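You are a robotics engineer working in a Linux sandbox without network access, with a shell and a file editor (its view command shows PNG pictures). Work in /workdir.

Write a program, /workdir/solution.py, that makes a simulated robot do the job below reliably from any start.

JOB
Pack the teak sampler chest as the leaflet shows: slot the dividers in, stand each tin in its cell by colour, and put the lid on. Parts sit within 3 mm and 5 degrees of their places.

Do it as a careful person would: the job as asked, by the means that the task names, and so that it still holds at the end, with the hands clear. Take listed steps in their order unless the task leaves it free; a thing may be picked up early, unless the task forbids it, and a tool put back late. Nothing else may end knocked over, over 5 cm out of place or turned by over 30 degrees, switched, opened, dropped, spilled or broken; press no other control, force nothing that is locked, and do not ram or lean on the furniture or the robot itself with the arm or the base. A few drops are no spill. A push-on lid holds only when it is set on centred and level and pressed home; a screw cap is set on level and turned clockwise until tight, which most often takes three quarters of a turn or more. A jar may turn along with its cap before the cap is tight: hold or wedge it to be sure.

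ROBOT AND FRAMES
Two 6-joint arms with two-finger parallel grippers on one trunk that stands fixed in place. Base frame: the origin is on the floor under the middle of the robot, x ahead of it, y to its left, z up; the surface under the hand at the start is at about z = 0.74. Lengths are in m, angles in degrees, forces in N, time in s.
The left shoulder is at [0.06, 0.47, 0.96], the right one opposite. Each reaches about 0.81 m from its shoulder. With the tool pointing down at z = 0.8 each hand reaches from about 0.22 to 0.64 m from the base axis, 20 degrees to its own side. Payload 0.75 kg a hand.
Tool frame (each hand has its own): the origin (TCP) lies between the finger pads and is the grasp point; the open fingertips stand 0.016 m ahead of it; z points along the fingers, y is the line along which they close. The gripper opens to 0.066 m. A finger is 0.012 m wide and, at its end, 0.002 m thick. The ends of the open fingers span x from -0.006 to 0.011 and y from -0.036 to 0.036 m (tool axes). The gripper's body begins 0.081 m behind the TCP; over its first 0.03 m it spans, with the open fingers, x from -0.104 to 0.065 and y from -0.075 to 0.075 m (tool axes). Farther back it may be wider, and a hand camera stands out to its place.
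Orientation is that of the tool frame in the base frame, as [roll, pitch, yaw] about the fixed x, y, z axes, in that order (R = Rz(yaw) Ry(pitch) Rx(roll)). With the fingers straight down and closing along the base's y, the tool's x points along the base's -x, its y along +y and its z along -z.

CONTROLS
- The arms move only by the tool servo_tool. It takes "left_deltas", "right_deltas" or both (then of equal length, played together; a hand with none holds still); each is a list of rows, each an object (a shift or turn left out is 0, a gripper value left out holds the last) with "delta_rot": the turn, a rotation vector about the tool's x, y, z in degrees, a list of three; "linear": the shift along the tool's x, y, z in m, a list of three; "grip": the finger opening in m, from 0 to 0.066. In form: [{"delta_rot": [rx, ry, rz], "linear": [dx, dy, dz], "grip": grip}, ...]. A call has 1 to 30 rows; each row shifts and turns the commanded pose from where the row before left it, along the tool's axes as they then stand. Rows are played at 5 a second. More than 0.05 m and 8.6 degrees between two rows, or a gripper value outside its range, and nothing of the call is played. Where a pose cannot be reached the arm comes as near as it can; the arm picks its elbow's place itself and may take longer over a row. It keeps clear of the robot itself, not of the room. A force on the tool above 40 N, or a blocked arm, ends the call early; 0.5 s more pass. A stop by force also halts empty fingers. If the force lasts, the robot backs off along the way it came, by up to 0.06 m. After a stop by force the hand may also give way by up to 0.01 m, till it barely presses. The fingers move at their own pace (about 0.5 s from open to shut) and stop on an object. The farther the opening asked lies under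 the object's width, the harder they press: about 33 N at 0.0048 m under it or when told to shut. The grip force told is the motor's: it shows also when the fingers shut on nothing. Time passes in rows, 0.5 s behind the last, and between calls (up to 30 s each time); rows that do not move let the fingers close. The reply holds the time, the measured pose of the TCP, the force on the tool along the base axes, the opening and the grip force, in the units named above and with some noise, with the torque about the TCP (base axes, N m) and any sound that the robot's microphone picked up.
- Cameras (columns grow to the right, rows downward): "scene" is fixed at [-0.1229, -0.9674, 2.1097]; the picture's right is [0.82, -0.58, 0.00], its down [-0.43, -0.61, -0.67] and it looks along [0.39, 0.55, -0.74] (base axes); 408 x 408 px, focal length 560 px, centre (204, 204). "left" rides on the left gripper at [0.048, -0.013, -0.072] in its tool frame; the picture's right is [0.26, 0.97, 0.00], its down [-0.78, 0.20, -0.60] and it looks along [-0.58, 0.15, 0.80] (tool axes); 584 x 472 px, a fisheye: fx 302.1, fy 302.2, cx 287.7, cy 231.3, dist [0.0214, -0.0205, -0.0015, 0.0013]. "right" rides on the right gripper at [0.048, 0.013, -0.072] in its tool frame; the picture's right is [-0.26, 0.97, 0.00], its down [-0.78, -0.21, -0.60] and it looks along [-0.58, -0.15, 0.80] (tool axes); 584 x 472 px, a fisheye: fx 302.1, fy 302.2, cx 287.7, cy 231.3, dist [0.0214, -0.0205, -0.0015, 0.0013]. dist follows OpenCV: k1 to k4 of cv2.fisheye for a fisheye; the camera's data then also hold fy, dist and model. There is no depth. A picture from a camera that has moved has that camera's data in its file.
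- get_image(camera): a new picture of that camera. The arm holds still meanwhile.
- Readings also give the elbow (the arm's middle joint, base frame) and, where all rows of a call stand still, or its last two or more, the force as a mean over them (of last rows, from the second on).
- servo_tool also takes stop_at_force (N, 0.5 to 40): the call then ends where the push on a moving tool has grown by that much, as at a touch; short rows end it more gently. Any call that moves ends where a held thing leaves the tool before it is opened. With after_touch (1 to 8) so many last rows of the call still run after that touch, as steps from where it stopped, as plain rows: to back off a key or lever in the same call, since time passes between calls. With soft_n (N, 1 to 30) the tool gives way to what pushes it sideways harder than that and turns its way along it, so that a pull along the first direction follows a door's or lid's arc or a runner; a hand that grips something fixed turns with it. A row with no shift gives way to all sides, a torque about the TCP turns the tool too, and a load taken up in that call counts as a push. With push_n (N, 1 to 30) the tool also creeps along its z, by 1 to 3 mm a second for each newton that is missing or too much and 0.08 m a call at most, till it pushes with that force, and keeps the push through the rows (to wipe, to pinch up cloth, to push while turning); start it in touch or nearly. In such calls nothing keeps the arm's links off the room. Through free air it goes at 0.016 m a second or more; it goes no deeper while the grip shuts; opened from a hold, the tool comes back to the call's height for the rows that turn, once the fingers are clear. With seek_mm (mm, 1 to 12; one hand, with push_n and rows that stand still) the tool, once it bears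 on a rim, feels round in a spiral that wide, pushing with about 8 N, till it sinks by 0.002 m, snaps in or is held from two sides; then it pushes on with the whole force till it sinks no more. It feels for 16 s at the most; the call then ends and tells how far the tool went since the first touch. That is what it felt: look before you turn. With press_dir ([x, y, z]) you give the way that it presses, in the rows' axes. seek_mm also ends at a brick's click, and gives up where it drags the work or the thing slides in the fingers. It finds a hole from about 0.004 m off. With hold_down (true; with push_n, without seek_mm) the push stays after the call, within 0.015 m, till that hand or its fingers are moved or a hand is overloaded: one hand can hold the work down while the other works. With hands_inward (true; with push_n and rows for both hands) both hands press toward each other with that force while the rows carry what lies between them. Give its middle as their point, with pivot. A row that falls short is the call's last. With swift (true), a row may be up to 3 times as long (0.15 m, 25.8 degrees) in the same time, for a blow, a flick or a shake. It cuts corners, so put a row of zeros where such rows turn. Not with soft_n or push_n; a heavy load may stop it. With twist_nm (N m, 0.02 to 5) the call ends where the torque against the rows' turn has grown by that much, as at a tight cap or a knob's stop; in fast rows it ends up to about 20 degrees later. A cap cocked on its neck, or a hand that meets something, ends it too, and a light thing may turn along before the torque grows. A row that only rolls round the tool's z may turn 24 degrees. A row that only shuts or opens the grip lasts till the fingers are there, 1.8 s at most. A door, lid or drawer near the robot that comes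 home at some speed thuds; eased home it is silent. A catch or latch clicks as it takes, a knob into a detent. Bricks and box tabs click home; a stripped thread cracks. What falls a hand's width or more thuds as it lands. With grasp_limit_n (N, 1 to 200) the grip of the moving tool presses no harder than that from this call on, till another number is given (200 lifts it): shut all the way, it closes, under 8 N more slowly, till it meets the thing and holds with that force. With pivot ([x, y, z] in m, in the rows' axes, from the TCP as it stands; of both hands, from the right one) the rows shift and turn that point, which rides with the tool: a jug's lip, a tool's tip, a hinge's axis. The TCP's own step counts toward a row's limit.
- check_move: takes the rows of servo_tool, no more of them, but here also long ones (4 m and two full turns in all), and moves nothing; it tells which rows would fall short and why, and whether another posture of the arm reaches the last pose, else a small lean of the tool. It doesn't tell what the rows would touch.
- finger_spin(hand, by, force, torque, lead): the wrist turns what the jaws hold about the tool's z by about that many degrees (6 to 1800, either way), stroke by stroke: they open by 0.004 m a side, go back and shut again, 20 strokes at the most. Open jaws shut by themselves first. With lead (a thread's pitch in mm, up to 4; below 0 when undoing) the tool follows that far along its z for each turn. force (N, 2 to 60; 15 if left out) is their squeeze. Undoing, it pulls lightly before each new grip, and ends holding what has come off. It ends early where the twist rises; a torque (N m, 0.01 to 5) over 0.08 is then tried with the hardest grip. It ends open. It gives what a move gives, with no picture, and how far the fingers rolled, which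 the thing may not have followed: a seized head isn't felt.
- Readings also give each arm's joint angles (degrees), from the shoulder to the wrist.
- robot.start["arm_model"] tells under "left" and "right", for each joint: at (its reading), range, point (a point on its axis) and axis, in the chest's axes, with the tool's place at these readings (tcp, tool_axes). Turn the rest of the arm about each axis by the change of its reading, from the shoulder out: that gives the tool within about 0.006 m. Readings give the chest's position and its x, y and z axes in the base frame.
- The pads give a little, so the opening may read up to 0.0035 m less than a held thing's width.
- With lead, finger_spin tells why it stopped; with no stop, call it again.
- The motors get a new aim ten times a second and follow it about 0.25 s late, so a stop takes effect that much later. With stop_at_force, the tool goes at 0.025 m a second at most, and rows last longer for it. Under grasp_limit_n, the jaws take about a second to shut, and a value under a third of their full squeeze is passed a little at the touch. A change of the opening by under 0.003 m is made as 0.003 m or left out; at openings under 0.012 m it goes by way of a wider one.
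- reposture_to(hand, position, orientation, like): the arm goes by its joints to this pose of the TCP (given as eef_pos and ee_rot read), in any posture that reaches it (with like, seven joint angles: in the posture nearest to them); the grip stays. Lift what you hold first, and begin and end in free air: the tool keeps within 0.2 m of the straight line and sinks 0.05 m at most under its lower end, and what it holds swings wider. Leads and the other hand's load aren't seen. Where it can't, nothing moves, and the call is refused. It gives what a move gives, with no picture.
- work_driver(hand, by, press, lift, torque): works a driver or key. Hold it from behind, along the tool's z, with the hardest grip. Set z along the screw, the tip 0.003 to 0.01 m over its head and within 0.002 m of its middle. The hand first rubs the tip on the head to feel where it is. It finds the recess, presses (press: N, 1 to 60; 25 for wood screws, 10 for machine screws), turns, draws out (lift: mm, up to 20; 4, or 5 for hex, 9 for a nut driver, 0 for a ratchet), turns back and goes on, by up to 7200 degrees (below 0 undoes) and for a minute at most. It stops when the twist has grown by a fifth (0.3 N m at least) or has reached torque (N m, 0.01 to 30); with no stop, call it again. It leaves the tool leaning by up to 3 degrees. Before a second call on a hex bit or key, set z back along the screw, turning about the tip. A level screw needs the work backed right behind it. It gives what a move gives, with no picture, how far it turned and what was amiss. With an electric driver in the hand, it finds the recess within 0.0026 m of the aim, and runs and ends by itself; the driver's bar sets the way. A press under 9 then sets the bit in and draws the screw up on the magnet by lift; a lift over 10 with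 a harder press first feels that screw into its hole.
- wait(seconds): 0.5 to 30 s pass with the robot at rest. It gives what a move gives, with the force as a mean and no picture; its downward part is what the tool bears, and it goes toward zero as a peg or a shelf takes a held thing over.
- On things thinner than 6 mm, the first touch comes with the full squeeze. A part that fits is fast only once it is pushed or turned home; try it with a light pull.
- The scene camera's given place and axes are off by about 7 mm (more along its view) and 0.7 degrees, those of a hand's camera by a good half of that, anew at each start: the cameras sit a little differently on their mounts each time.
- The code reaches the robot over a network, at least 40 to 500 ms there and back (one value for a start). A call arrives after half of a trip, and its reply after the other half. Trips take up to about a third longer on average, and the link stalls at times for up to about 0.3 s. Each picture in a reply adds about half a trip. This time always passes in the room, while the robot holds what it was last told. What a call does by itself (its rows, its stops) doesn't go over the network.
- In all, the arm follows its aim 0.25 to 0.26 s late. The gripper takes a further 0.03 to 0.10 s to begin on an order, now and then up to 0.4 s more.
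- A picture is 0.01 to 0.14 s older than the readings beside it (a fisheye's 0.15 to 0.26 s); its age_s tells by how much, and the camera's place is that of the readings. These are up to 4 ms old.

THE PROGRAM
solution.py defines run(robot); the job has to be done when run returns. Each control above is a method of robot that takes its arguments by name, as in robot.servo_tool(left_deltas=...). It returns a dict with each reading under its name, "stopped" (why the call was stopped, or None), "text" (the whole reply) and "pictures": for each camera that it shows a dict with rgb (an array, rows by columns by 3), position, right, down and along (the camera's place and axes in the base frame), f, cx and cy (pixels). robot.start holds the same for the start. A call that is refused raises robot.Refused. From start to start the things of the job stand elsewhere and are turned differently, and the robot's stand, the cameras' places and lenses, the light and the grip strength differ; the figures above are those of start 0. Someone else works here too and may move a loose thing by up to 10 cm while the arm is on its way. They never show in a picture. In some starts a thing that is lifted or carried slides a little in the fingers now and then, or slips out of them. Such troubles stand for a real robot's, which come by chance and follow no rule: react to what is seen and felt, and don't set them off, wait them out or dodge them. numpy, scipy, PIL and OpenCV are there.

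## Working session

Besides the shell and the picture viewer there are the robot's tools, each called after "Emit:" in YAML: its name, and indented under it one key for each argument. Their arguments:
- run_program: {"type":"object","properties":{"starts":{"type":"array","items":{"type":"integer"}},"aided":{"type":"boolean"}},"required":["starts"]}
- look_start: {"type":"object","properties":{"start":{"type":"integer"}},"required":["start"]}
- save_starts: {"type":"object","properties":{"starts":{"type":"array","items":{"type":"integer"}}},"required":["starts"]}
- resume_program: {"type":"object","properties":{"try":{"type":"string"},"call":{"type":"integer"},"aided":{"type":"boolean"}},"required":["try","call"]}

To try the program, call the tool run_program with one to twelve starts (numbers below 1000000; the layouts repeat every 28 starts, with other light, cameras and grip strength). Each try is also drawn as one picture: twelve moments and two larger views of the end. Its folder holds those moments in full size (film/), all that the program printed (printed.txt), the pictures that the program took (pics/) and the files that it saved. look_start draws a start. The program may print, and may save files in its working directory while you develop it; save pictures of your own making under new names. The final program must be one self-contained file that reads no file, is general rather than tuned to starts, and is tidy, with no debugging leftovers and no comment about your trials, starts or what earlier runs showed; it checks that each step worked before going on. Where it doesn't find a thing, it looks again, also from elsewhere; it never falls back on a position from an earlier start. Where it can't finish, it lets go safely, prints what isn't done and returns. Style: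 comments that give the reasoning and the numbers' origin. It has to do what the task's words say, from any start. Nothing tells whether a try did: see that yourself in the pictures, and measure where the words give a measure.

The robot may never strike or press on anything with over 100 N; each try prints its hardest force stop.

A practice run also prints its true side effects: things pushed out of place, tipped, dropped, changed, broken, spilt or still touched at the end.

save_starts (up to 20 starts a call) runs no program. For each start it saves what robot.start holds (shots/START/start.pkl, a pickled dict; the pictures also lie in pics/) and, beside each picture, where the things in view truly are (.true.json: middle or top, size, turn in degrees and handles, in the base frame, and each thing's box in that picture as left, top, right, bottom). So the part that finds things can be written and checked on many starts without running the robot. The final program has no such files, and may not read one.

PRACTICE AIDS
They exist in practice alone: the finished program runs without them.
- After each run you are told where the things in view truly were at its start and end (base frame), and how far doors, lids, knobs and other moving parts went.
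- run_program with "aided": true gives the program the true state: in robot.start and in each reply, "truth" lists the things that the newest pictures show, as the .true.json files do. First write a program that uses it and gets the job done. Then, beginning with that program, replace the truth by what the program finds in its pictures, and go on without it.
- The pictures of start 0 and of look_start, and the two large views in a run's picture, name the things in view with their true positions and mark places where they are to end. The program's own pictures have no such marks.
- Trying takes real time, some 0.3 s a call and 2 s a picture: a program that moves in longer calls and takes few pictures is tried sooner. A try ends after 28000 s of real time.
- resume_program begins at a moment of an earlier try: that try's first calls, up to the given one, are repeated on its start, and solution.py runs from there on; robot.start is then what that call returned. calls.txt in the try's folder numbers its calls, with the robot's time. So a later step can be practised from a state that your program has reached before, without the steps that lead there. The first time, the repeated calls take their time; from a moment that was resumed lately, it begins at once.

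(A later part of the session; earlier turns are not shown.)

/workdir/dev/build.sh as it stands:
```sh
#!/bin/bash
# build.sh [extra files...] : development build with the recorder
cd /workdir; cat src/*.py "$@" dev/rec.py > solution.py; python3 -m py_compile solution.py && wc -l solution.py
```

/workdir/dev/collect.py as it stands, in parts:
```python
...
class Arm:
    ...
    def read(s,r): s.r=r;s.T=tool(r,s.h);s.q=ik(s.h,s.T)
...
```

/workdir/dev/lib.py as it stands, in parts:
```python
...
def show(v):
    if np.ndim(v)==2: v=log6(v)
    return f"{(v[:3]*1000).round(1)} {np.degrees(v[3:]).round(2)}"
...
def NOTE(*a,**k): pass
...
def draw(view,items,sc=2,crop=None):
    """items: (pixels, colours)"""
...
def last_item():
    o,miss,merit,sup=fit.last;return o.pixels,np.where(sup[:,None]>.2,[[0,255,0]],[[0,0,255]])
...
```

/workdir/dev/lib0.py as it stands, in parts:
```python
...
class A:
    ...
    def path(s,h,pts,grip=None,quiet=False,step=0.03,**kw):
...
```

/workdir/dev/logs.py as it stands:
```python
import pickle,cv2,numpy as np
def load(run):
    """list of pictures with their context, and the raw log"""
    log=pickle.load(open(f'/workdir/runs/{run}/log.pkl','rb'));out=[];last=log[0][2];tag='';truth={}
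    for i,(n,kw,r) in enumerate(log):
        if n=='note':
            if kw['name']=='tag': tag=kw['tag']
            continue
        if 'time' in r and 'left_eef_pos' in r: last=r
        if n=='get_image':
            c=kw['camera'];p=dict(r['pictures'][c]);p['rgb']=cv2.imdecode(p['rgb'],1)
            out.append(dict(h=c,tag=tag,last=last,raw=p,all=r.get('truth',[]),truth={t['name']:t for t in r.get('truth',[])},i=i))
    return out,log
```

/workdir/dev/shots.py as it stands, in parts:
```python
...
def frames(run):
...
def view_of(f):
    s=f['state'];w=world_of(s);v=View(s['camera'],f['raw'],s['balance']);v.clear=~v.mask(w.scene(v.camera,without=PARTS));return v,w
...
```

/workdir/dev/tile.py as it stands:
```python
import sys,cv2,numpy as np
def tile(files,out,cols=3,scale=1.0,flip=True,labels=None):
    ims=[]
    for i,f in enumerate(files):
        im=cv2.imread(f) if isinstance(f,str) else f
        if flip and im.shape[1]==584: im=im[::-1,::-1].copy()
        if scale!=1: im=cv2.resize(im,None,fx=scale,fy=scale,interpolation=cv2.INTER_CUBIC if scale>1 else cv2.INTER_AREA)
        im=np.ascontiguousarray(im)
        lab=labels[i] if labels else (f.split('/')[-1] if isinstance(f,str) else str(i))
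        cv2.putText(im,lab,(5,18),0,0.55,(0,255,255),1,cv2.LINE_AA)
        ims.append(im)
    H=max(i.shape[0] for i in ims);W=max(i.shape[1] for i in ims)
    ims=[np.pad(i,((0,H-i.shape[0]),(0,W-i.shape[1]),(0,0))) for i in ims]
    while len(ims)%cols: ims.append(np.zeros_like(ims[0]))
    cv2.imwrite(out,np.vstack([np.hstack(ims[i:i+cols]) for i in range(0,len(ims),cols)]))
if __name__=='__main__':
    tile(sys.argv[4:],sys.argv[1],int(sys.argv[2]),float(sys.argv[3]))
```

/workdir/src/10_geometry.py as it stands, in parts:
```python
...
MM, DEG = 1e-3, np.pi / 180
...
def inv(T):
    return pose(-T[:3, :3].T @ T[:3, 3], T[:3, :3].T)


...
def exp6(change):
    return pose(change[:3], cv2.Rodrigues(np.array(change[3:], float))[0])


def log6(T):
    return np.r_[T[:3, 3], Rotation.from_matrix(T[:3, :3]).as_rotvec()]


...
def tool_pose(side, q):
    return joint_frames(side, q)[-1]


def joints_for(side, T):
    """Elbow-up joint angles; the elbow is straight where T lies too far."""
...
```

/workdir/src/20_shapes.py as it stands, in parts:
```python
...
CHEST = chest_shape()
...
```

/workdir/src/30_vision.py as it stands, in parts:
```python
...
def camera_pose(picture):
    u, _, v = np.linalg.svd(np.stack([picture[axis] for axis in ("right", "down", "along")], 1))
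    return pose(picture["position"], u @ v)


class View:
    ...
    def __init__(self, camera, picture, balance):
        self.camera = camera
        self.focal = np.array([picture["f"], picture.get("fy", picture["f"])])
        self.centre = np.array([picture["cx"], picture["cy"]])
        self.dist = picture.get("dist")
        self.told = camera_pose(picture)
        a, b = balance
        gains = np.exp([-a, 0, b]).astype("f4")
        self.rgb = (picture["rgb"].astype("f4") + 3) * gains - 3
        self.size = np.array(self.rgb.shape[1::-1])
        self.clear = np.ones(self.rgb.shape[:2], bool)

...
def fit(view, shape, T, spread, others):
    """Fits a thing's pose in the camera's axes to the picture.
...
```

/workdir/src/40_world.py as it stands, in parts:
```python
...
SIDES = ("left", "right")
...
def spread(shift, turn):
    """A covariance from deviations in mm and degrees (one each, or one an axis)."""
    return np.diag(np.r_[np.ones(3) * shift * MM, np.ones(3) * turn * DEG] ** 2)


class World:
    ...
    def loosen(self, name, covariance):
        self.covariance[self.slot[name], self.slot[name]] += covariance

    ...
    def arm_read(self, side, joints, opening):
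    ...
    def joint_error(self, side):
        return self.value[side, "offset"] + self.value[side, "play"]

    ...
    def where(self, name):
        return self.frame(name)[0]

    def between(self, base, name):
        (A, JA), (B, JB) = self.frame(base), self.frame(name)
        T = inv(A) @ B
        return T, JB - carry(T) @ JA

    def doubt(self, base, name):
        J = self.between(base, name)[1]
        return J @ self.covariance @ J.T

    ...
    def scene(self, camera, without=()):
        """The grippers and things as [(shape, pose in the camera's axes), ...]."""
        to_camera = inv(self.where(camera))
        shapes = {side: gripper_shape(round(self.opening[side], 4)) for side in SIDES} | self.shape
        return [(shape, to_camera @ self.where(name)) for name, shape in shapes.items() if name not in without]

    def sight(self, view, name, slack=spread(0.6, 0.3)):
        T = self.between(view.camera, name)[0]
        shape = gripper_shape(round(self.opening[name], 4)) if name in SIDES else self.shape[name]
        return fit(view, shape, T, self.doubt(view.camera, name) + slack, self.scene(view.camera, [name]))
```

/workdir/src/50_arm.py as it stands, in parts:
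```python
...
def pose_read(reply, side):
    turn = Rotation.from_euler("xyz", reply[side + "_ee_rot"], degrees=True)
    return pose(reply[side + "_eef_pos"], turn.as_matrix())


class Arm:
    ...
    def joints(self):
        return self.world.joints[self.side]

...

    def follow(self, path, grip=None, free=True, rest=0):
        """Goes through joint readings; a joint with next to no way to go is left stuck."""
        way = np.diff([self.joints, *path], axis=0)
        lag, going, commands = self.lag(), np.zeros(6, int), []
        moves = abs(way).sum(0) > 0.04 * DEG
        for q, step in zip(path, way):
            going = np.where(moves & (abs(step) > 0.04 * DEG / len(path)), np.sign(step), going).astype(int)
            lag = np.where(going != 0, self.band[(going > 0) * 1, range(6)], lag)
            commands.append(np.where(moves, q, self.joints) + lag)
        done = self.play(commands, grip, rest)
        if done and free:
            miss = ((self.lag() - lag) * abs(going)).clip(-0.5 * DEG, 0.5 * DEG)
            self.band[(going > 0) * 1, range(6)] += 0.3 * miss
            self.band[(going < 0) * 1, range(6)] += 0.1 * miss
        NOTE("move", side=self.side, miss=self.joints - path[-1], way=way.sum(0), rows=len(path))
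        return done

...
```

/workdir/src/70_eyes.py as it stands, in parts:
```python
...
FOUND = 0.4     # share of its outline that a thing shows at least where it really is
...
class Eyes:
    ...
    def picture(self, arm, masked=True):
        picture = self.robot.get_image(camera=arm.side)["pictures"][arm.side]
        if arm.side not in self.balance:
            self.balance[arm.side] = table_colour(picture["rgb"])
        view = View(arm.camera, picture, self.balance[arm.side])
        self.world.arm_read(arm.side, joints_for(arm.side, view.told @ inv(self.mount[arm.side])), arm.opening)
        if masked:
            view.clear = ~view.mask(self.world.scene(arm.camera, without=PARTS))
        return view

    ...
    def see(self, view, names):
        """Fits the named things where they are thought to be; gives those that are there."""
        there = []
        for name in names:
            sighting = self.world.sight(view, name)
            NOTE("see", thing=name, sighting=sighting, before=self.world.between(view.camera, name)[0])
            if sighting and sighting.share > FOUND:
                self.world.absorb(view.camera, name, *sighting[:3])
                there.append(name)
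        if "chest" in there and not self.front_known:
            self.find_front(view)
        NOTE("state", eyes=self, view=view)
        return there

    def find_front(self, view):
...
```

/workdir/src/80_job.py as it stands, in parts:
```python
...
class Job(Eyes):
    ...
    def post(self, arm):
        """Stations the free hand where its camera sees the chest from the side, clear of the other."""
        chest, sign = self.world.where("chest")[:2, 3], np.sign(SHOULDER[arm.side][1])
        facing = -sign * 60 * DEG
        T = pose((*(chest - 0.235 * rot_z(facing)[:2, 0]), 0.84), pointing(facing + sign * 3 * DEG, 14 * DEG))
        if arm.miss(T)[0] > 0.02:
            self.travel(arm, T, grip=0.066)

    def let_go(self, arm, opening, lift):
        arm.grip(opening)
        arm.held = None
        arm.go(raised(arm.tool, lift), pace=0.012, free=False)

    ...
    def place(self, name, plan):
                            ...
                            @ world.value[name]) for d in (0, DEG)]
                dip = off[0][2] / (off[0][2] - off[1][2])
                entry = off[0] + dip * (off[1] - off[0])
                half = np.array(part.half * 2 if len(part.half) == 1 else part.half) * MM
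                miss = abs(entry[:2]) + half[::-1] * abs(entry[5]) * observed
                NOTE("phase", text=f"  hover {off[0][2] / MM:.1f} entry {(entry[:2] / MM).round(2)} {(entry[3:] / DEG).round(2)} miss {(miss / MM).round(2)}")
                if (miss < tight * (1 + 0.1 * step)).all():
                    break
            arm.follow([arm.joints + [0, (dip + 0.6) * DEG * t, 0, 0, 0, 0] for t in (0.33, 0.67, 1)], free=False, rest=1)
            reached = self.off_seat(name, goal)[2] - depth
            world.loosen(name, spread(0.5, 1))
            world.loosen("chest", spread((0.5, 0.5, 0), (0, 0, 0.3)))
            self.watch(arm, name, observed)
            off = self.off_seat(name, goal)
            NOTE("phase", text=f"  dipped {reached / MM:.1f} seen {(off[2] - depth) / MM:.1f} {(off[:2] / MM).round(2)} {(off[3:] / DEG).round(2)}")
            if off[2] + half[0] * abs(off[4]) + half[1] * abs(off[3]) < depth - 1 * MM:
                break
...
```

```bash
cd /workdir; cat > /tmp/a.py <<'EOF'
import sys;sys.path.insert(0,'/workdir/dev')
from lib import *
for run in ('010_start0','010_start2'):
    log=pickle.load(open(f'/workdir/runs/{run}/log.pkl','rb'));c=0;last=log[0][2]
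    M={h:inv(pose_read(last,h))@camera_pose(last['pictures'][h]) for h in SIDES}
    print({h:(M[h][:3,3]*1000).round(1) for h in M})
    L=[(n,kw,r) for n,kw,r in log[1:] if n!='note']
    for c,(n,kw,r) in enumerate(L,1):
        if c>44: break
        if n=='get_image':
            h=kw['camera'];p=r['pictures'][h];T=camera_pose(p)@inv(M[h])
            print(c,h,show(inv(pose_read(last,h))@T), r['taken'] if c<4 else '', [k for k in last if 'pic' in k])
        else: last=r
EOF
python3 /tmp/a.py
```

```text
{'left': array([ 48.6, -12.9, -72.2]), 'right': array([ 48.8,  13.4, -72.7])}
3 left [-0.2 -0.   0.2] [-0.05  0.03 -0.07]  ['pictures']
6 right [0.4 0.1 0.1] [-0.01 -0.    0.08]  ['pictures']
8 left [-1.  -0.  -0.1] [-0.04 -0.1  -0.07]  ['pictures']
11 right [-0.7  0.8  0.1] [ 0.03 -0.05  0.04]  ['pictures']
13 right [0.3 0.1 0.5] [ 0.03  0.06 -0.  ]  ['pictures']
15 right [ 0.  -0.1 -0.4] [-0.04 -0.03  0.12]  ['pictures']
19 right [-0.2  0.8 -0.4] [-0.03  0.06  0.03]  ['pictures']
21 right [ 0.1 -1.3  0.3] [-0.08 -0.12  0.14]  ['pictures']
23 right [-0.3 -1.1  0.8] [-0.04 -0.19  0.09]  ['pictures']
25 right [ 0.1 -1.3  0.3] [-0.11 -0.13  0.03]  ['pictures']
27 right [-0.3 -1.5  0.2] [-0.08 -0.11 -0.01]  ['pictures']
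29 right [ 0.1 -1.2  0.2] [-0.04 -0.12  0.07]  ['pictures']
31 right [-0.2 -1.1  0. ] [-0.1  -0.17  0.05]  ['pictures']
40 right [-0.4  0.3  0.3] [-0.07  0.08  0.  ]  ['pictures']
43 right [-0.3  0.5  0.4] [-0.06  0.11  0.05]  ['pictures']
44 right [0.1 0.5 0.8] [-0.05  0.2   0.05]  ['pictures']
{'left': array([ 48. , -12.9, -72. ]), 'right': array([ 48.6,  11.9, -73. ])}
3 left [ 0.4  0.4 -0.2] [-0.   -0.02 -0.01]  ['pictures']
6 right [-0.3  0.2  0.3] [-0.02  0.09 -0.02]  ['pictures']
8 left [-1.9 -0.3 -0.5] [ 0.15 -0.27  0.31]  ['pictures']
10 left [-1.1  0.6  0.2] [-0.   -0.36  0.15]  ['pictures']
12 left [0.6 0.2 0.3] [0.05 0.01 0.07]  ['pictures']
14 left [ 0.7  0.4 -0.4] [0.07 0.05 0.05]  ['pictures']
16 left [ 0.6  0.4 -0.3] [-0.04  0.05  0.01]  ['pictures']
18 left [ 0.4  0.4 -0.2] [-0.01  0.09  0.07]  ['pictures']
20 left [1.7 0.5 1.9] [0.06 0.25 0.07]  ['pictures']
22 left [ 0.4  0.5 -0. ] [0.01 0.06 0.01]  ['pictures']
24 left [ 0.2  0.4 -0.2] [0.02 0.08 0.07]  ['pictures']
26 left [ 0.5  0.2 -0.1] [0.   0.08 0.04]  ['pictures']
35 left [ 0.4  0.5 -0.3] [-0.12  0.11  0.01]  ['pictures']
39 right [0.5 0.3 0.6] [ 0.1   0.05 -0.08]  ['pictures']
40 right [0.6 0.4 0.7] [ 0.1   0.07 -0.09]  ['pictures']
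41 right [0.7 0.3 0.7] [ 0.1   0.08 -0.09]  ['pictures']
42 right [0.8 0.3 0.8] [ 0.1   0.1  -0.09]  ['pictures']
43 right [0.9 0.4 0.9] [ 0.1   0.11 -0.1 ]  ['pictures']
44 right [1.  0.3 0.8] [ 0.1   0.12 -0.1 ]  ['pictures']
```

```bash
cd /workdir; cat > /tmp/a.py <<'EOF'
import sys;sys.path.insert(0,'/workdir/dev')
from lib import *
def jr(r,h):
    a=np.array(r[h+'_joint angles'])*DEG;s=-1 if h=='left' else 1
    return a[[0,1,3,4,5,6]]*[s,1,1,s,1,s]
for run in ('010_start0','010_start2','007_start6','007_start9','007_start13','007_start20'):
    log=pickle.load(open(f'/workdir/runs/{run}/log.pkl','rb'));last=log[0][2]
    L=[(n,kw,r) for n,kw,r in log if n!='note']
    for h in SIDES:
        A=[];B=[];C=[];prev=None
        for n,kw,r in L:
            if n=='get_image':
                if kw['camera']==h and prev!='get_image':
                    A.append(inv(tool_pose(h,jr(last,h)))@camera_pose(r['pictures'][h]))
            elif 'left_eef_pos' in r:
                last=r;F=tool_pose(h,jr(r,h));P=pose_read(r,h)
                B.append(np.r_[P[:3,3]-F[:3,3],Rotation.from_matrix(P[:3,:3]@F[:3,:3].T).as_rotvec()])
            prev=n
        a=np.array([log6(inv(A[0])@m) for m in A]);m=A[0]@exp6(np.median(a,0));B=np.array(B)
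        print(run,h,'mount',show(m),'sd',show(a.std(0)),' bias',show(B.mean(0)),'sd',show(B.std(0)))
    print(log[0][2]['chest position'],log[0][2]['chest axes'])
EOF
python3 /tmp/a.py
```

```text
010_start0 left mount [ 48.3 -12.9 -72.4] [-31.18 -24.11  72.27] sd [0.2 0.7 0.4] [0.07 0.   0.02]  bias [-0.3  0.2 -0.1] [-0.02 -0.06  0.08] sd [0.2 0.2 0.3] [0.04 0.04 0.04]
010_start0 right mount [ 49.   12.8 -72.8] [-25.71 -33.47 100.73] sd [1.  0.4 0.2] [0.1  0.04 0.07]  bias [-0.2 -0.2  0.2] [-0.01 -0.03 -0.03] sd [0.3 0.3 0.5] [0.06 0.05 0.04]
[-0.0, -0.0001, 0.96] [[1.0, 0.0004, 0.0], [-0.0004, 1.0, 0.0], [0.0, 0.0, 1.0]]
010_start2 left mount [ 48.4 -12.5 -72.5] [-31.22 -24.02  72.42] sd [0.3 0.7 0.5] [0.11 0.11 0.07]  bias [-0.2  0.2  0.2] [-0.03 -0.01  0.04] sd [0.2 0.2 0.4] [0.07 0.05 0.04]
010_start2 right mount [ 49.3  11.9 -72.3] [-25.65 -33.4  100.81] sd [0.  0.5 0.3] [0.02 0.02 0.04]  bias [-0.3 -0.2 -0.2] [-0.   -0.03 -0.06] sd [0.2 0.2 0.2] [0.05 0.05 0.04]
[-0.0, -0.0001, 0.96] [[1.0, 0.0004, 0.0], [-0.0004, 1.0, 0.0], [0.0, 0.0, 1.0]]
007_start6 left mount [ 48.4 -12.8 -72.4] [-31.06 -24.    72.36] sd [0.2 0.4 0.3] [0.09 0.08 0.07]  bias [-0.3  0.2  0.1] [-0.01 -0.03  0.03] sd [0.2 0.3 0.3] [0.05 0.05 0.05]
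007_start6 right mount [ 49.1  12.9 -72.7] [-25.65 -33.31 100.86] sd [0.4 0.4 0.3] [0.07 0.07 0.06]  bias [-0.2 -0.2  0. ] [ 0.02 -0.04 -0.04] sd [0.2 0.3 0.3] [0.06 0.05 0.06]
[0.0001, 0.0001, 0.9601] [[1.0, 0.0004, 0.0], [-0.0004, 1.0, 0.0], [0.0, 0.0, 1.0]]
007_start9 left mount [ 48.7 -12.9 -72.3] [-31.25 -24.02  72.38] sd [0.3 0.3 0.3] [0.05 0.05 0.06]  bias [-0.3  0.2  0.1] [-0.01 -0.03  0.05] sd [0.2 0.3 0.4] [0.06 0.05 0.06]
007_start9 right mount [ 49.5  13.7 -71.7] [-25.75 -33.46 100.79] sd [0.3 0.4 0.4] [0.08 0.07 0.07]  bias [-0.2 -0.3  0. ] [ 0.01 -0.02 -0.05] sd [0.3 0.3 0.3] [0.05 0.05 0.06]
[0.0001, 0.0002, 0.9601] [[1.0, 0.0, 0.0], [0.0, 1.0, 0.0], [0.0, 0.0, 1.0]]
007_start13 left mount [ 48.7 -13.  -72.2] [-31.17 -23.97  72.42] sd [0.3 0.3 0.2] [0.05 0.05 0.04]  bias [-0.2  0.2  0.1] [-0.02 -0.03  0.05] sd [0.2 0.2 0.3] [0.05 0.05 0.04]
007_start13 right mount [ 47.7  13.  -72.3] [-25.73 -33.37 100.88] sd [0.3 0.3 0.2] [0.06 0.05 0.06]  bias [-0.2 -0.3 -0. ] [ 0.02 -0.04 -0.05] sd [0.2 0.2 0.2] [0.05 0.05 0.06]
[0.0001, -0.0, 0.96] [[1.0, 0.0, 0.0], [0.0, 1.0, 0.0], [0.0, 0.0, 1.0]]
007_start20 left mount [ 48.5 -12.9 -72.3] [-31.19 -23.98  72.41] sd [0.2 0.3 0.3] [0.07 0.05 0.05]  bias [-0.3  0.1  0.1] [-0.01 -0.03  0.06] sd [0.3 0.3 0.3] [0.05 0.05 0.06]
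007_start20 right mount [ 48.9  13.1 -72.6] [-25.74 -33.36 100.85] sd [0.4 0.4 0.3] [0.06 0.05 0.05]  bias [-0.2 -0.3 -0. ] [ 0.02 -0.05 -0.05] sd [0.3 0.2 0.3] [0.05 0.04 0.06]
[0.0, 0.0, 0.96] [[1.0, 0.0004, 0.0], [-0.0004, 1.0, 0.0], [0.0, 0.0, 1.0]]
```

```bash
cd /workdir; cat > /tmp/a.py <<'EOF'
import sys;sys.path.insert(0,'/workdir/dev')
from shots import *
F=frames('010_start0');ims=[]
for c in (11,13,15):
    f=F[c];v,w=view_of(f);s=f['see'][0];print(c,'fit-prior',show(inv(s['before'])@s['sighting']['pose']),'doubt',show(np.sqrt(np.diag(w.doubt(v.camera,'chest')))),'joints',np.degrees(w.joints['right']),'err',np.degrees(w.joint_error('right')))
    r=fit(v,CHEST,s['before'],spread(4,2),w.scene(v.camera,['chest']));print('   wide',show(inv(s['before'])@r.pose),r.share, show(w.where('right')), show(w.where('chest')), f['truth']['teak chest']['centre'],f['truth']['teak chest']['yaw'])
    ims.append(draw(v,[last_item()],1))
    r=fit(v,CHEST,s['before'],w.doubt(v.camera,'chest')+spread(.6,.3),w.scene(v.camera,['chest']))
    ims.append(draw(v,[last_item()],1))
tile(ims[::2]+ims[1::2],'/workdir/out/t.png',3,1,flip=False)
EOF
python3 /tmp/a.py
```

```text
11 fit-prior [-6.4  8.3 -0.8] [-0.72 -1.96  2.99] doubt [0.2 0.1 0.2] [0.16 0.15 0.07] joints [40.77 60.82 31.07 -9.37 75.61 36.58] err [-1.54 -0.15 -0.01  1.52  1.51  0.9 ]
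   wide [-6.3  8.3 -0.8] [-0.72 -1.96  2.98] 0.6992334092741045 [564.4 -92.5 851.5] [ -3.99 166.39   1.16] [554. -25. 740.] [-0.01  0.    5.9 ] [0.548, -0.022, 0.764] 7.0
13 fit-prior [-4.6 -3.3 -2. ] [0.16 0.18 0.1 ] doubt [0.1 0.1 0.1] [0.1  0.09 0.06] joints [ 42.24  61.03  40.27 -11.37  65.56  36.4 ] err [-1.59  0.18 -1.    1.92  1.58 -1.92]
   wide [-4.5 -3.3 -2. ] [0.21 0.13 0.11] 0.5655893229728676 [557.7 -82.4 804.8] [-12.8  164.17   0.49] [549.4 -26.7 740. ] [-0.03  0.04  8.57] [0.548, -0.022, 0.764] 7.0
15 fit-prior [ 1.3 -1.8  3.9] [-0.74  0.05 -0.55] doubt [1.2 1.1 1.3] [0.22 0.23 0.34] joints [ 42.13  58.84  43.42 -11.14  64.03  36.86] err [-1.59  0.17 -0.96  1.92  1.69 -1.93]
   wide [2.4 0.1 9.3] [ 0.73 -0.42 -0.41] 0.5644785371424575 [555.3 -84.7 810.9] [-12.14 164.07   1.25] [549.4 -26.7 740. ] [-0.03  0.04  8.57] [0.548, -0.022, 0.764] 7.0
```

View /workdir/out/t.png

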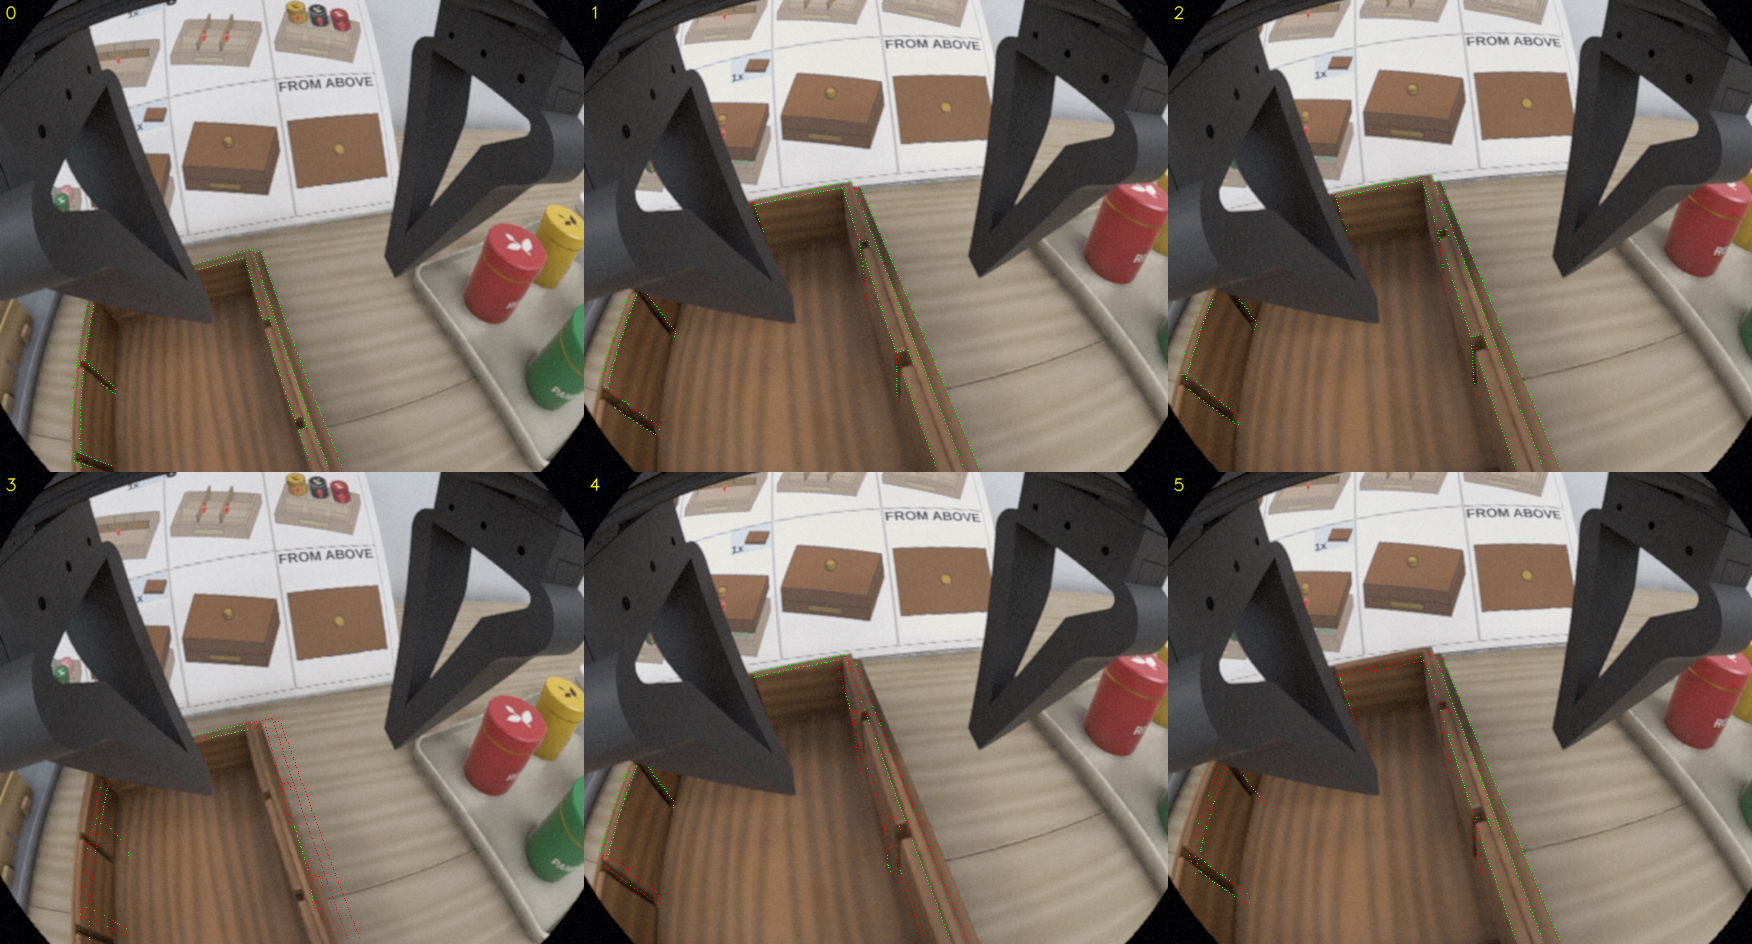

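```bash
cd /workdir; python3 - <<'EOF'
import re
def sub(f,a,b,n=1):
    s=open(f).read();assert s.count(a)>=1,(f,a);open(f,'w').write(s.replace(a,b) if n==0 else s.replace(a,b,n))
sub('src/70_eyes.py',"""        self.world.arm_read(arm.side, joints_for(arm.side, view.told @ inv(self.mount[arm.side])), arm.opening)
""","")
sub('src/30_vision.py',"""        self.told = camera_pose(picture)
""","")
sub('src/50_arm.py',"def follow(self, path, grip=None, free=True, rest=0):","def follow(self, path, grip=None, free=True, rest=2):")
sub('src/80_job.py',", free=False, rest=1)",", free=False)",0)
sub('src/80_job.py',"""        facing = -sign * 60 * DEG
""","""        facing = -sign * 130 * DEG
""")
sub('src/70_eyes.py',"""            sighting = self.world.sight(view, name)
""","""            sighting = self.world.sight(view, name)
            if sighting and sighting.share < FOUND + 0.1:
                # It may have been nudged, or have slid in the fingers.
                slack = spread(6, 5) if self.world.parent[name] in SIDES else spread((8, 8, 1.5), (0.5, 0.5, 5))
                wider = self.world.sight(view, name, slack)
                NOTE("see", thing=name, sighting=sighting, before=self.world.between(view.camera, name)[0])
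                if wider and wider.share > max(FOUND, sighting.share) + 0.1:
                    self.world.loosen(name, slack)
                    sighting = wider
""")
EOF
bash dev/build.sh
```

```text
1219 solution.py
```

Emit:
run_program:
  starts: [0,2]
  aided: true

```text
start 0: the program ran to its end; ended at 2503 s after 1494 calls; force stops 0; side effects: none; picture: runs/011_start0/film.png
truly, at the start (base frame, m): teak chest middle [0.548, -0.022, 0.764], turned 7.0 degrees; long divider middle [0.587, 0.192, 0.76], turned 1.0 degrees; short divider middle [0.586, 0.232, 0.76], turned 1.0 degrees; short divider middle [0.588, 0.152, 0.76], turned 1.0 degrees; ginger tin middle [0.592, -0.311, 0.773], turned -50.0 degrees; smoked tin middle [0.52, -0.397, 0.773], turned -84.0 degrees; rosella tin middle [0.584, -0.233, 0.773], turned -67.0 degrees; oolong tin middle [0.512, -0.319, 0.773], turned -101.0 degrees; jasmine tin middle [0.6, -0.388, 0.773], turned -33.0 degrees; pandan tin middle [0.504, -0.242, 0.773], turned -118.0 degrees; teak lid middle [0.584, 0.333, 0.775], turned 1.0 degrees; tin tray middle [0.552, -0.315, 0.746], turned -84.0 degrees; woodwork tray middle [0.586, 0.267, 0.747], turned -89.0 degrees
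truly, at the end (base frame, m): teak chest middle [0.315, -0.004, 0.764], turned 91.0 degrees; long divider middle [0.315, -0.004, 0.768], turned -89.0 degrees; short divider middle [0.315, -0.031, 0.768], turned 1.0 degrees; short divider middle [0.314, 0.023, 0.768], turned 1.0 degrees; ginger tin middle [0.592, -0.311, 0.773], turned -50.0 degrees; smoked tin middle [0.52, -0.397, 0.773], turned -84.0 degrees; rosella tin middle [0.584, -0.233, 0.773], turned -67.0 degrees; oolong tin middle [0.512, -0.319, 0.773], turned -101.0 degrees; jasmine tin middle [0.6, -0.388, 0.773], turned -33.0 degrees; pandan tin middle [0.504, -0.242, 0.773], turned -118.0 degrees; teak lid middle [0.584, 0.334, 0.775], turned 1.0 degrees; tin tray middle [0.552, -0.315, 0.746], turned -84.0 degrees; green t-shirt middle [0.517, 0.553, 0.777], its own corners (two of the hem, then the upper outer ends) [[0.507, 0.469, 0.742], [0.489, 0.56, 0.742], [0.618, 0.569, 0.741], [0.442, 0.495, 0.741]], the middle of its top edge [0.586, 0.641, 0.747], 17% lying open; woodwork tray middle [0.585, 0.268, 0.747], turned -89.0 degrees

start 2: the program ran to its end; ended at 2806 s after 1578 calls; force stops 0; side effects: none; picture: runs/011_start2/film.png
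truly, at the start (base frame, m): teak chest middle [0.57, 0.0, 0.764], turned 125.0 degrees; long divider middle [0.552, 0.255, 0.76], turned 1.0 degrees; short divider middle [0.551, 0.295, 0.76], turned 1.0 degrees; short divider middle [0.552, 0.215, 0.76], turned 1.0 degrees; ginger tin middle [0.578, -0.267, 0.773], turned -63.0 degrees; smoked tin middle [0.489, -0.335, 0.773], turned -97.0 degrees; rosella tin middle [0.587, -0.19, 0.773], turned -80.0 degrees; oolong tin middle [0.498, -0.258, 0.773], turned -114.0 degrees; jasmine tin middle [0.569, -0.345, 0.773], turned -46.0 degrees; pandan tin middle [0.507, -0.18, 0.773], turned -131.0 degrees; teak lid middle [0.549, 0.396, 0.775], turned 1.0 degrees; tin tray middle [0.538, -0.263, 0.746], turned -97.0 degrees; woodwork tray middle [0.55, 0.33, 0.747], turned -89.0 degrees
truly, at the end (base frame, m): teak chest middle [0.311, -0.011, 0.764], turned 89.0 degrees; long divider middle [0.311, -0.012, 0.768], turned -91.0 degrees; short divider middle [0.311, 0.016, 0.768], turned -1.0 degrees; short divider middle [0.31, -0.038, 0.768], turned -1.0 degrees; ginger tin middle [0.578, -0.267, 0.773], turned -63.0 degrees; smoked tin middle [0.285, -0.012, 0.781], turned -60.0 degrees; rosella tin middle [0.587, -0.19, 0.773], turned -80.0 degrees; oolong tin middle [0.498, -0.258, 0.773], turned -114.0 degrees; jasmine tin middle [0.569, -0.345, 0.773], turned -46.0 degrees; pandan tin middle [0.532, -0.198, 0.773], turned -131.0 degrees; teak lid middle [0.549, 0.397, 0.775], turned 1.0 degrees; woodwork tray middle [0.55, 0.331, 0.747], turned -89.0 degrees; tin tray middle [0.538, -0.263, 0.746], turned -97.0 degrees; green t-shirt middle [0.517, 0.603, 0.777], its own corners (two of the hem, then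 the upper outer ends) [[0.507, 0.519, 0.742], [0.489, 0.61, 0.742], [0.618, 0.619, 0.741], [0.442, 0.545, 0.741]], the middle of its top edge [0.586, 0.691, 0.747], 17% lying open
```

```bash
cd /workdir; python3 dev/story.py '011_start0' h 0 330 | cut -c1-170 | head -130
```

```text
== 011_start0
8 pick chest right
28 gripped 11.6 miss 3.9 0.3
39 front -0.15 0.52 -1.0
39 pick long divider left
54 gripped 2.8 miss 1.0 0.2
56 carry long divider
64   hover 4.5 entry [-0.28 -0.4 ] [-0.26 -0.25 -0.21] miss [0.29 0.7 ]
66   hover 3.9 entry [-0.87  0.44] [ 0.01  0.13 -0.23] miss [0.88 0.78]
68   hover 4.2 entry [1.11 1.01] [ 0.1  -0.05 -0.21] miss [1.12 1.32]
70   hover 4.4 entry [-0.  -0.1] [-0.04 -0.14  0.13] miss [0.01 0.3 ]
73   dipped -4.8 seen -4.6 [-1.07 -0.31] [ 0.25  0.37 -0.42]
74   pushed [ 0.9  1.  -0.2]
75   seen [ 0.1  0.5 -0.2] [-0.33 -0.27 -0.56]
80   final ['chest', 'long divider'] [0.7 0.2 0.6] [ 0.37 -0.53 -0.17]
80 pick first short divider left
89 gripped 2.8 miss 1.4 0.2
91 carry first short divider
99   hover 4.8 entry [0.25 0.72] [-0.08 -0.02  0.01] miss [0.25 0.73]
101   hover 4.6 entry [0.2  0.49] [ 0.01 -0.01  0.01] miss [0.2  0.51]
103   hover 5.5 entry [0.29 0.02] [ 0.08 -0.06 -0.02] miss [0.29 0.04]
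105     see chest (0.41, 183)
105     see chest (0.41, 183)
106   dipped -4.1 seen -3.8 [-0.02  0.21] [ 0.17 -0.11  0.08]
107   pushed [ 0.5 -0.3 -0.5]
108     see chest (0.38, 193)
108     see chest (0.38, 193)
108   seen [ 0.5 -0.2 -0.5] [ 0.36  0.13 -0.03]
113   final ['chest', 'first short divider'] [ 0.5 -0.4  0.4] [-0.22  0.1   0.1 ]
113 pick second short divider left
120 gripped 2.8 miss 0.7 0.3
122 carry second short divider
125     see chest (0.44, 308)
125     see chest (0.44, 308)
130     see chest (0.38, 168)
130     see chest (0.38, 168)
130   hover 3.5 entry [-0.23  0.08] [-0.1   0.02  0.09] miss [0.23 0.17]
133     see chest (0.36, 161)
133     see chest (0.36, 161)
133   dipped -2.3 seen -2.4 [-0.52  1.04] [-0.18  0.15 -0.06]
134   pushed [-0.7  0.5 -0.8]
135     see chest (0.39, 317)
135     see chest (0.39, 317)
135   seen [-0.7  0.5 -0.8] [ 0.08  0.16 -0.1 ]
140     see chest (0.36, 315)
140     see chest (0.36, 315)
152     see lid None
158     see lid None
164     see lid None
170     see lid None
176     see lid (0.41, 110)
184     see lid None
190     see lid None
196     see lid None
202     see lid None
205 SETBACK the chest is nowhere to be seen
210     see lid None
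216     see lid (0.4, 106)
224     see lid None
230     see lid None
238     see lid None
246     see lid None
252     see lid None
258     see lid None
261     see lid (0.44, 202)
261     see lid (0.44, 202)
261 SETBACK the chest is nowhere to be seen
266     see lid None
280     see lid None
286     see lid None
294     see lid None
302     see lid None
308     see lid None
314     see lid None
317 SETBACK the chest is nowhere to be seen
322     see lid None
```

```bash
cd /workdir; python3 dev/shots.py 011_start0 "[63,64,108,113,125,140]" 3 1; python3 dev/story.py '011_start2' h 0 400 | cut -c1-170 | grep -v "see lid None" | head -110
```

```text
== 011_start2
8 pick chest left
12     see chest (0.38, 155)
12     see chest (0.38, 155)
16 SETBACK the chest was not where it had been
16 pick chest left
29 gripped 11.6 miss 1.2 0.5
41 front -0.14 0.5 -1.0
41 pick long divider left
48 gripped 2.9 miss 1.3 0.2
50 carry long divider
58   hover 4.3 entry [ 1.05 -0.  ] [-0.22 -0.16 -0.08] miss [1.06 0.12]
60   hover 3.2 entry [ 0.6  -0.17] [-0.24 -0.28 -0.09] miss [0.61 0.3 ]
63   dipped -4.6 seen -4.5 [-1.12 -0.22] [ 0.14  0.17 -0.35]
64   pushed [-0.3  0.6  0.4]
65   seen [-0.1  0.2 -0. ] [-0.36 -0.   -0.19]
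70   final ['chest', 'long divider'] [ 0.3 -0.2  0.3] [-0.05 -0.37  0.06]
70 pick first short divider left
77 gripped 2.9 miss 0.8 0.2
79 carry first short divider
82     see chest (0.42, 201)
82     see chest (0.42, 201)
86     see chest (0.41, 321)
86     see chest (0.41, 321)
87   hover 1.5 entry [-0.59  0.2 ] [-0.18  0.07  0.26] miss [0.6  0.45]
89     see chest (0.43, 313)
89     see chest (0.43, 313)
89   hover 5.9 entry [-0.62 -0.52] [ 0.04  0.08 -0.03] miss [0.62 0.55]
91     see chest (0.45, 311)
91     see chest (0.45, 311)
91   hover 6.6 entry [ 0.42 -0.33] [ 0.06  0.06 -0.05] miss [0.42 0.38]
94   dipped -3.6 seen -2.5 [1.16 0.51] [ 0.03 -2.18  0.14]
98   hover 6.2 entry [1.61 1.81] [0.06 0.19 0.71] miss [1.64 2.5 ]
100     see chest (0.45, 314)
100     see chest (0.45, 314)
100   hover 4.2 entry [2.21 0.47] [-0.04 -0.03 -0.06] miss [2.21 0.53]
102   hover 3.9 entry [0.82 1.41] [ 0.19 -0.14 -0.15] miss [0.83 1.55]
104   hover 5.7 entry [0.   0.27] [-0.02 -0.05 -0.11] miss [0.01 0.37]
106     see chest (0.38, 318)
106     see chest (0.38, 318)
107   dipped -1.4 seen -1.1 [-0.45 -0.69] [ 0.08 -0.26  0.02]
110     see chest (0.42, 308)
110     see chest (0.42, 308)
111   hover 6.7 entry [-1.55  0.47] [ 0.02 -0.01  0.06] miss [1.55 0.53]
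113     see chest (0.42, 310)
113     see chest (0.42, 310)
113   hover 4.2 entry [-0.35  0.29] [-0.04  0.07  0.02] miss [0.35 0.31]
115     see chest (0.38, 322)
115     see chest (0.38, 322)
116   dipped -5.7 seen -5.5 [0.13 0.49] [ 0.09  0.22 -0.02]
117   pushed [-0.8  0.3  0.1]
118     see chest (0.24, 292)
118     see chest (0.24, 292)
118   seen [-0.8  0.3  0. ] [ 0.36  0.12 -0.31]
123   final ['chest', 'first short divider'] [-0.2  0.3  0.4] [-0.26  0.05  0.07]
123 pick second short divider left
130 gripped 2.9 miss 1.3 0.4
132 carry second short divider
135     see chest (0.44, 329)
135     see chest (0.44, 329)
136     see chest (0.37, 167)
136     see chest (0.37, 167)
140     see chest (0.34, 164)
140     see chest (0.34, 164)
140   hover 4.3 entry [-0.48 -0.  ] [-0.11  0.03  0.27] miss [0.5  0.26]
143     see chest (0.32, 156)
143     see chest (0.32, 156)
143   dipped -3.4 seen -3.1 [-0.75  0.75] [ 0.06  0.2  -0.05]
144   pushed [-0.7  0.7 -0.7]
145     see chest (0.39, 277)
145     see chest (0.39, 277)
145   seen [-0.7  0.7 -0.8] [ 0.3   0.22 -0.11]
150     see chest (0.35, 310)
150     see chest (0.35, 310)
215 SETBACK the chest is nowhere to be seen
271 SETBACK the chest is nowhere to be seen
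327 SETBACK the chest is nowhere to be seen
383 SETBACK the chest is nowhere to be seen
```

View /workdir/out/t.png

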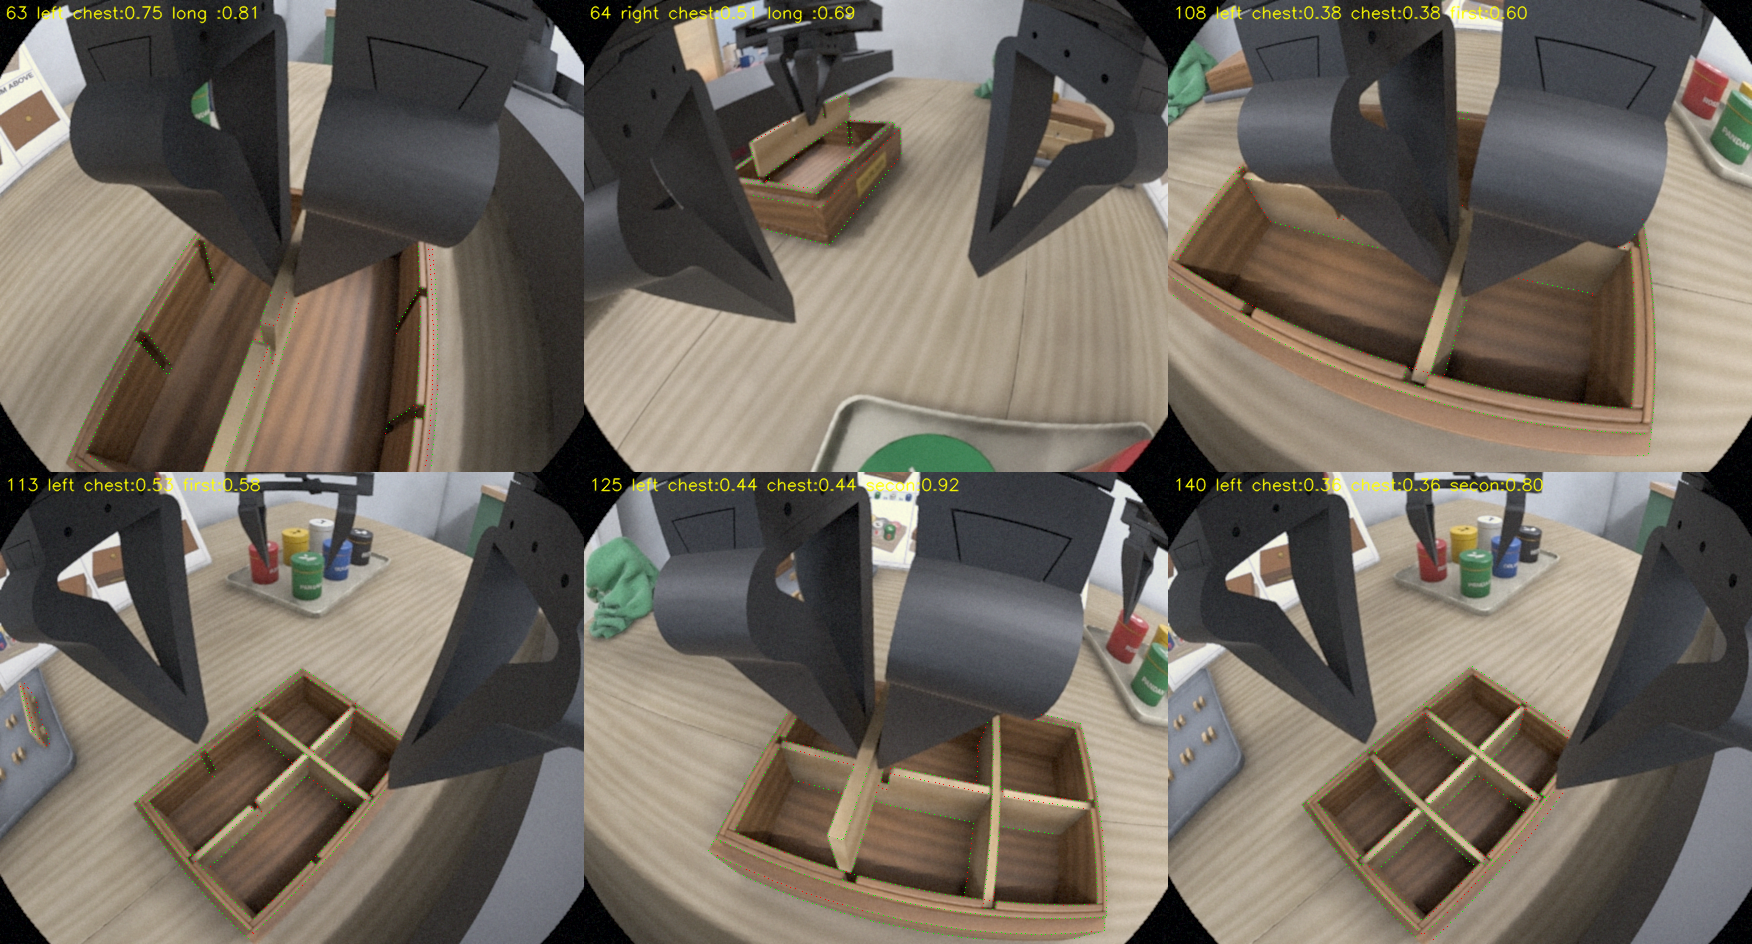

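```bash
cd /workdir; python3 dev/story.py '011_start2' h 384 2000 | cut -c1-170 | grep -v "see lid None" | grep -v "nowhere" | head -90; cat > /tmp/a.py <<'EOF'
import sys;sys.path.insert(0,'/workdir/dev')
from lib import *
for run in sys.argv[1:]:
    log=pickle.load(open(f'/workdir/runs/{run}/log.pkl','rb'));c=0;seen={}
    for n,kw,r in log:
        if n=='note': continue
        for t in r.get('truth',[]):
            if t['name']=='short divider' : continue
            p=np.array(t['centre'])
            if t['name'] in seen and np.linalg.norm(p-seen[t['name']])>.004 and 'divider' not in t['name']: print(run,c,t['name'],seen[t['name']],p)
            seen[t['name']]=p
        c+=1
EOF
python3 /tmp/a.py 011_start2 011_start0 | head -40
```

```text
== 011_start2
534 pick black tin right
547 gripped 43.6 miss 1.7 0.3
549 carry black tin
551     see chest (0.45, 253)
551     see chest (0.45, 253)
554   hover 4.0 entry [-0.89 -0.72] [-0.08  0.05  0.12] miss [0.89 0.72]
556   dipped -7.7 seen -7.4 [-2.78 -2.69] [-0.97  0.32  0.46]
557   pushed [ 0.3 -1.7 -1.3]
558   seen [-0.  -1.7 -1.4] [ 0.05 -0.06 -0.07]
562     see chest (0.39, 308)
562     see chest (0.39, 308)
011_start2 30 teak chest [0.57 0.   0.76] [0.57 0.   0.77]
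011_start2 31 teak chest [0.57 0.   0.77] [0.37 0.01 0.78]
011_start2 32 teak chest [0.37 0.01 0.78] [ 0.31 -0.01  0.79]
011_start2 33 teak chest [ 0.31 -0.01  0.79] [ 0.31 -0.01  0.77]
011_start2 39 pandan tin [ 0.51 -0.18  0.77] [ 0.53 -0.2   0.77]
011_start2 548 smoked tin [ 0.49 -0.34  0.77] [ 0.49 -0.34  0.85]
011_start2 550 smoked tin [ 0.49 -0.34  0.85] [ 0.28 -0.01  0.86]
011_start2 552 smoked tin [ 0.28 -0.01  0.86] [ 0.28 -0.01  0.83]
011_start2 553 smoked tin [ 0.28 -0.01  0.83] [ 0.28 -0.01  0.82]
011_start2 555 smoked tin [ 0.28 -0.01  0.82] [ 0.28 -0.01  0.81]
011_start2 557 smoked tin [ 0.28 -0.01  0.81] [ 0.28 -0.01  0.78]
011_start0 29 teak chest [ 0.55 -0.02  0.76] [ 0.55 -0.03  0.78]
011_start0 30 teak chest [ 0.55 -0.03  0.78] [ 0.37 -0.03  0.79]
011_start0 31 teak chest [ 0.37 -0.03  0.79] [ 0.31 -0.01  0.79]
011_start0 32 teak chest [ 0.31 -0.01  0.79] [ 0.31 -0.    0.77]
```

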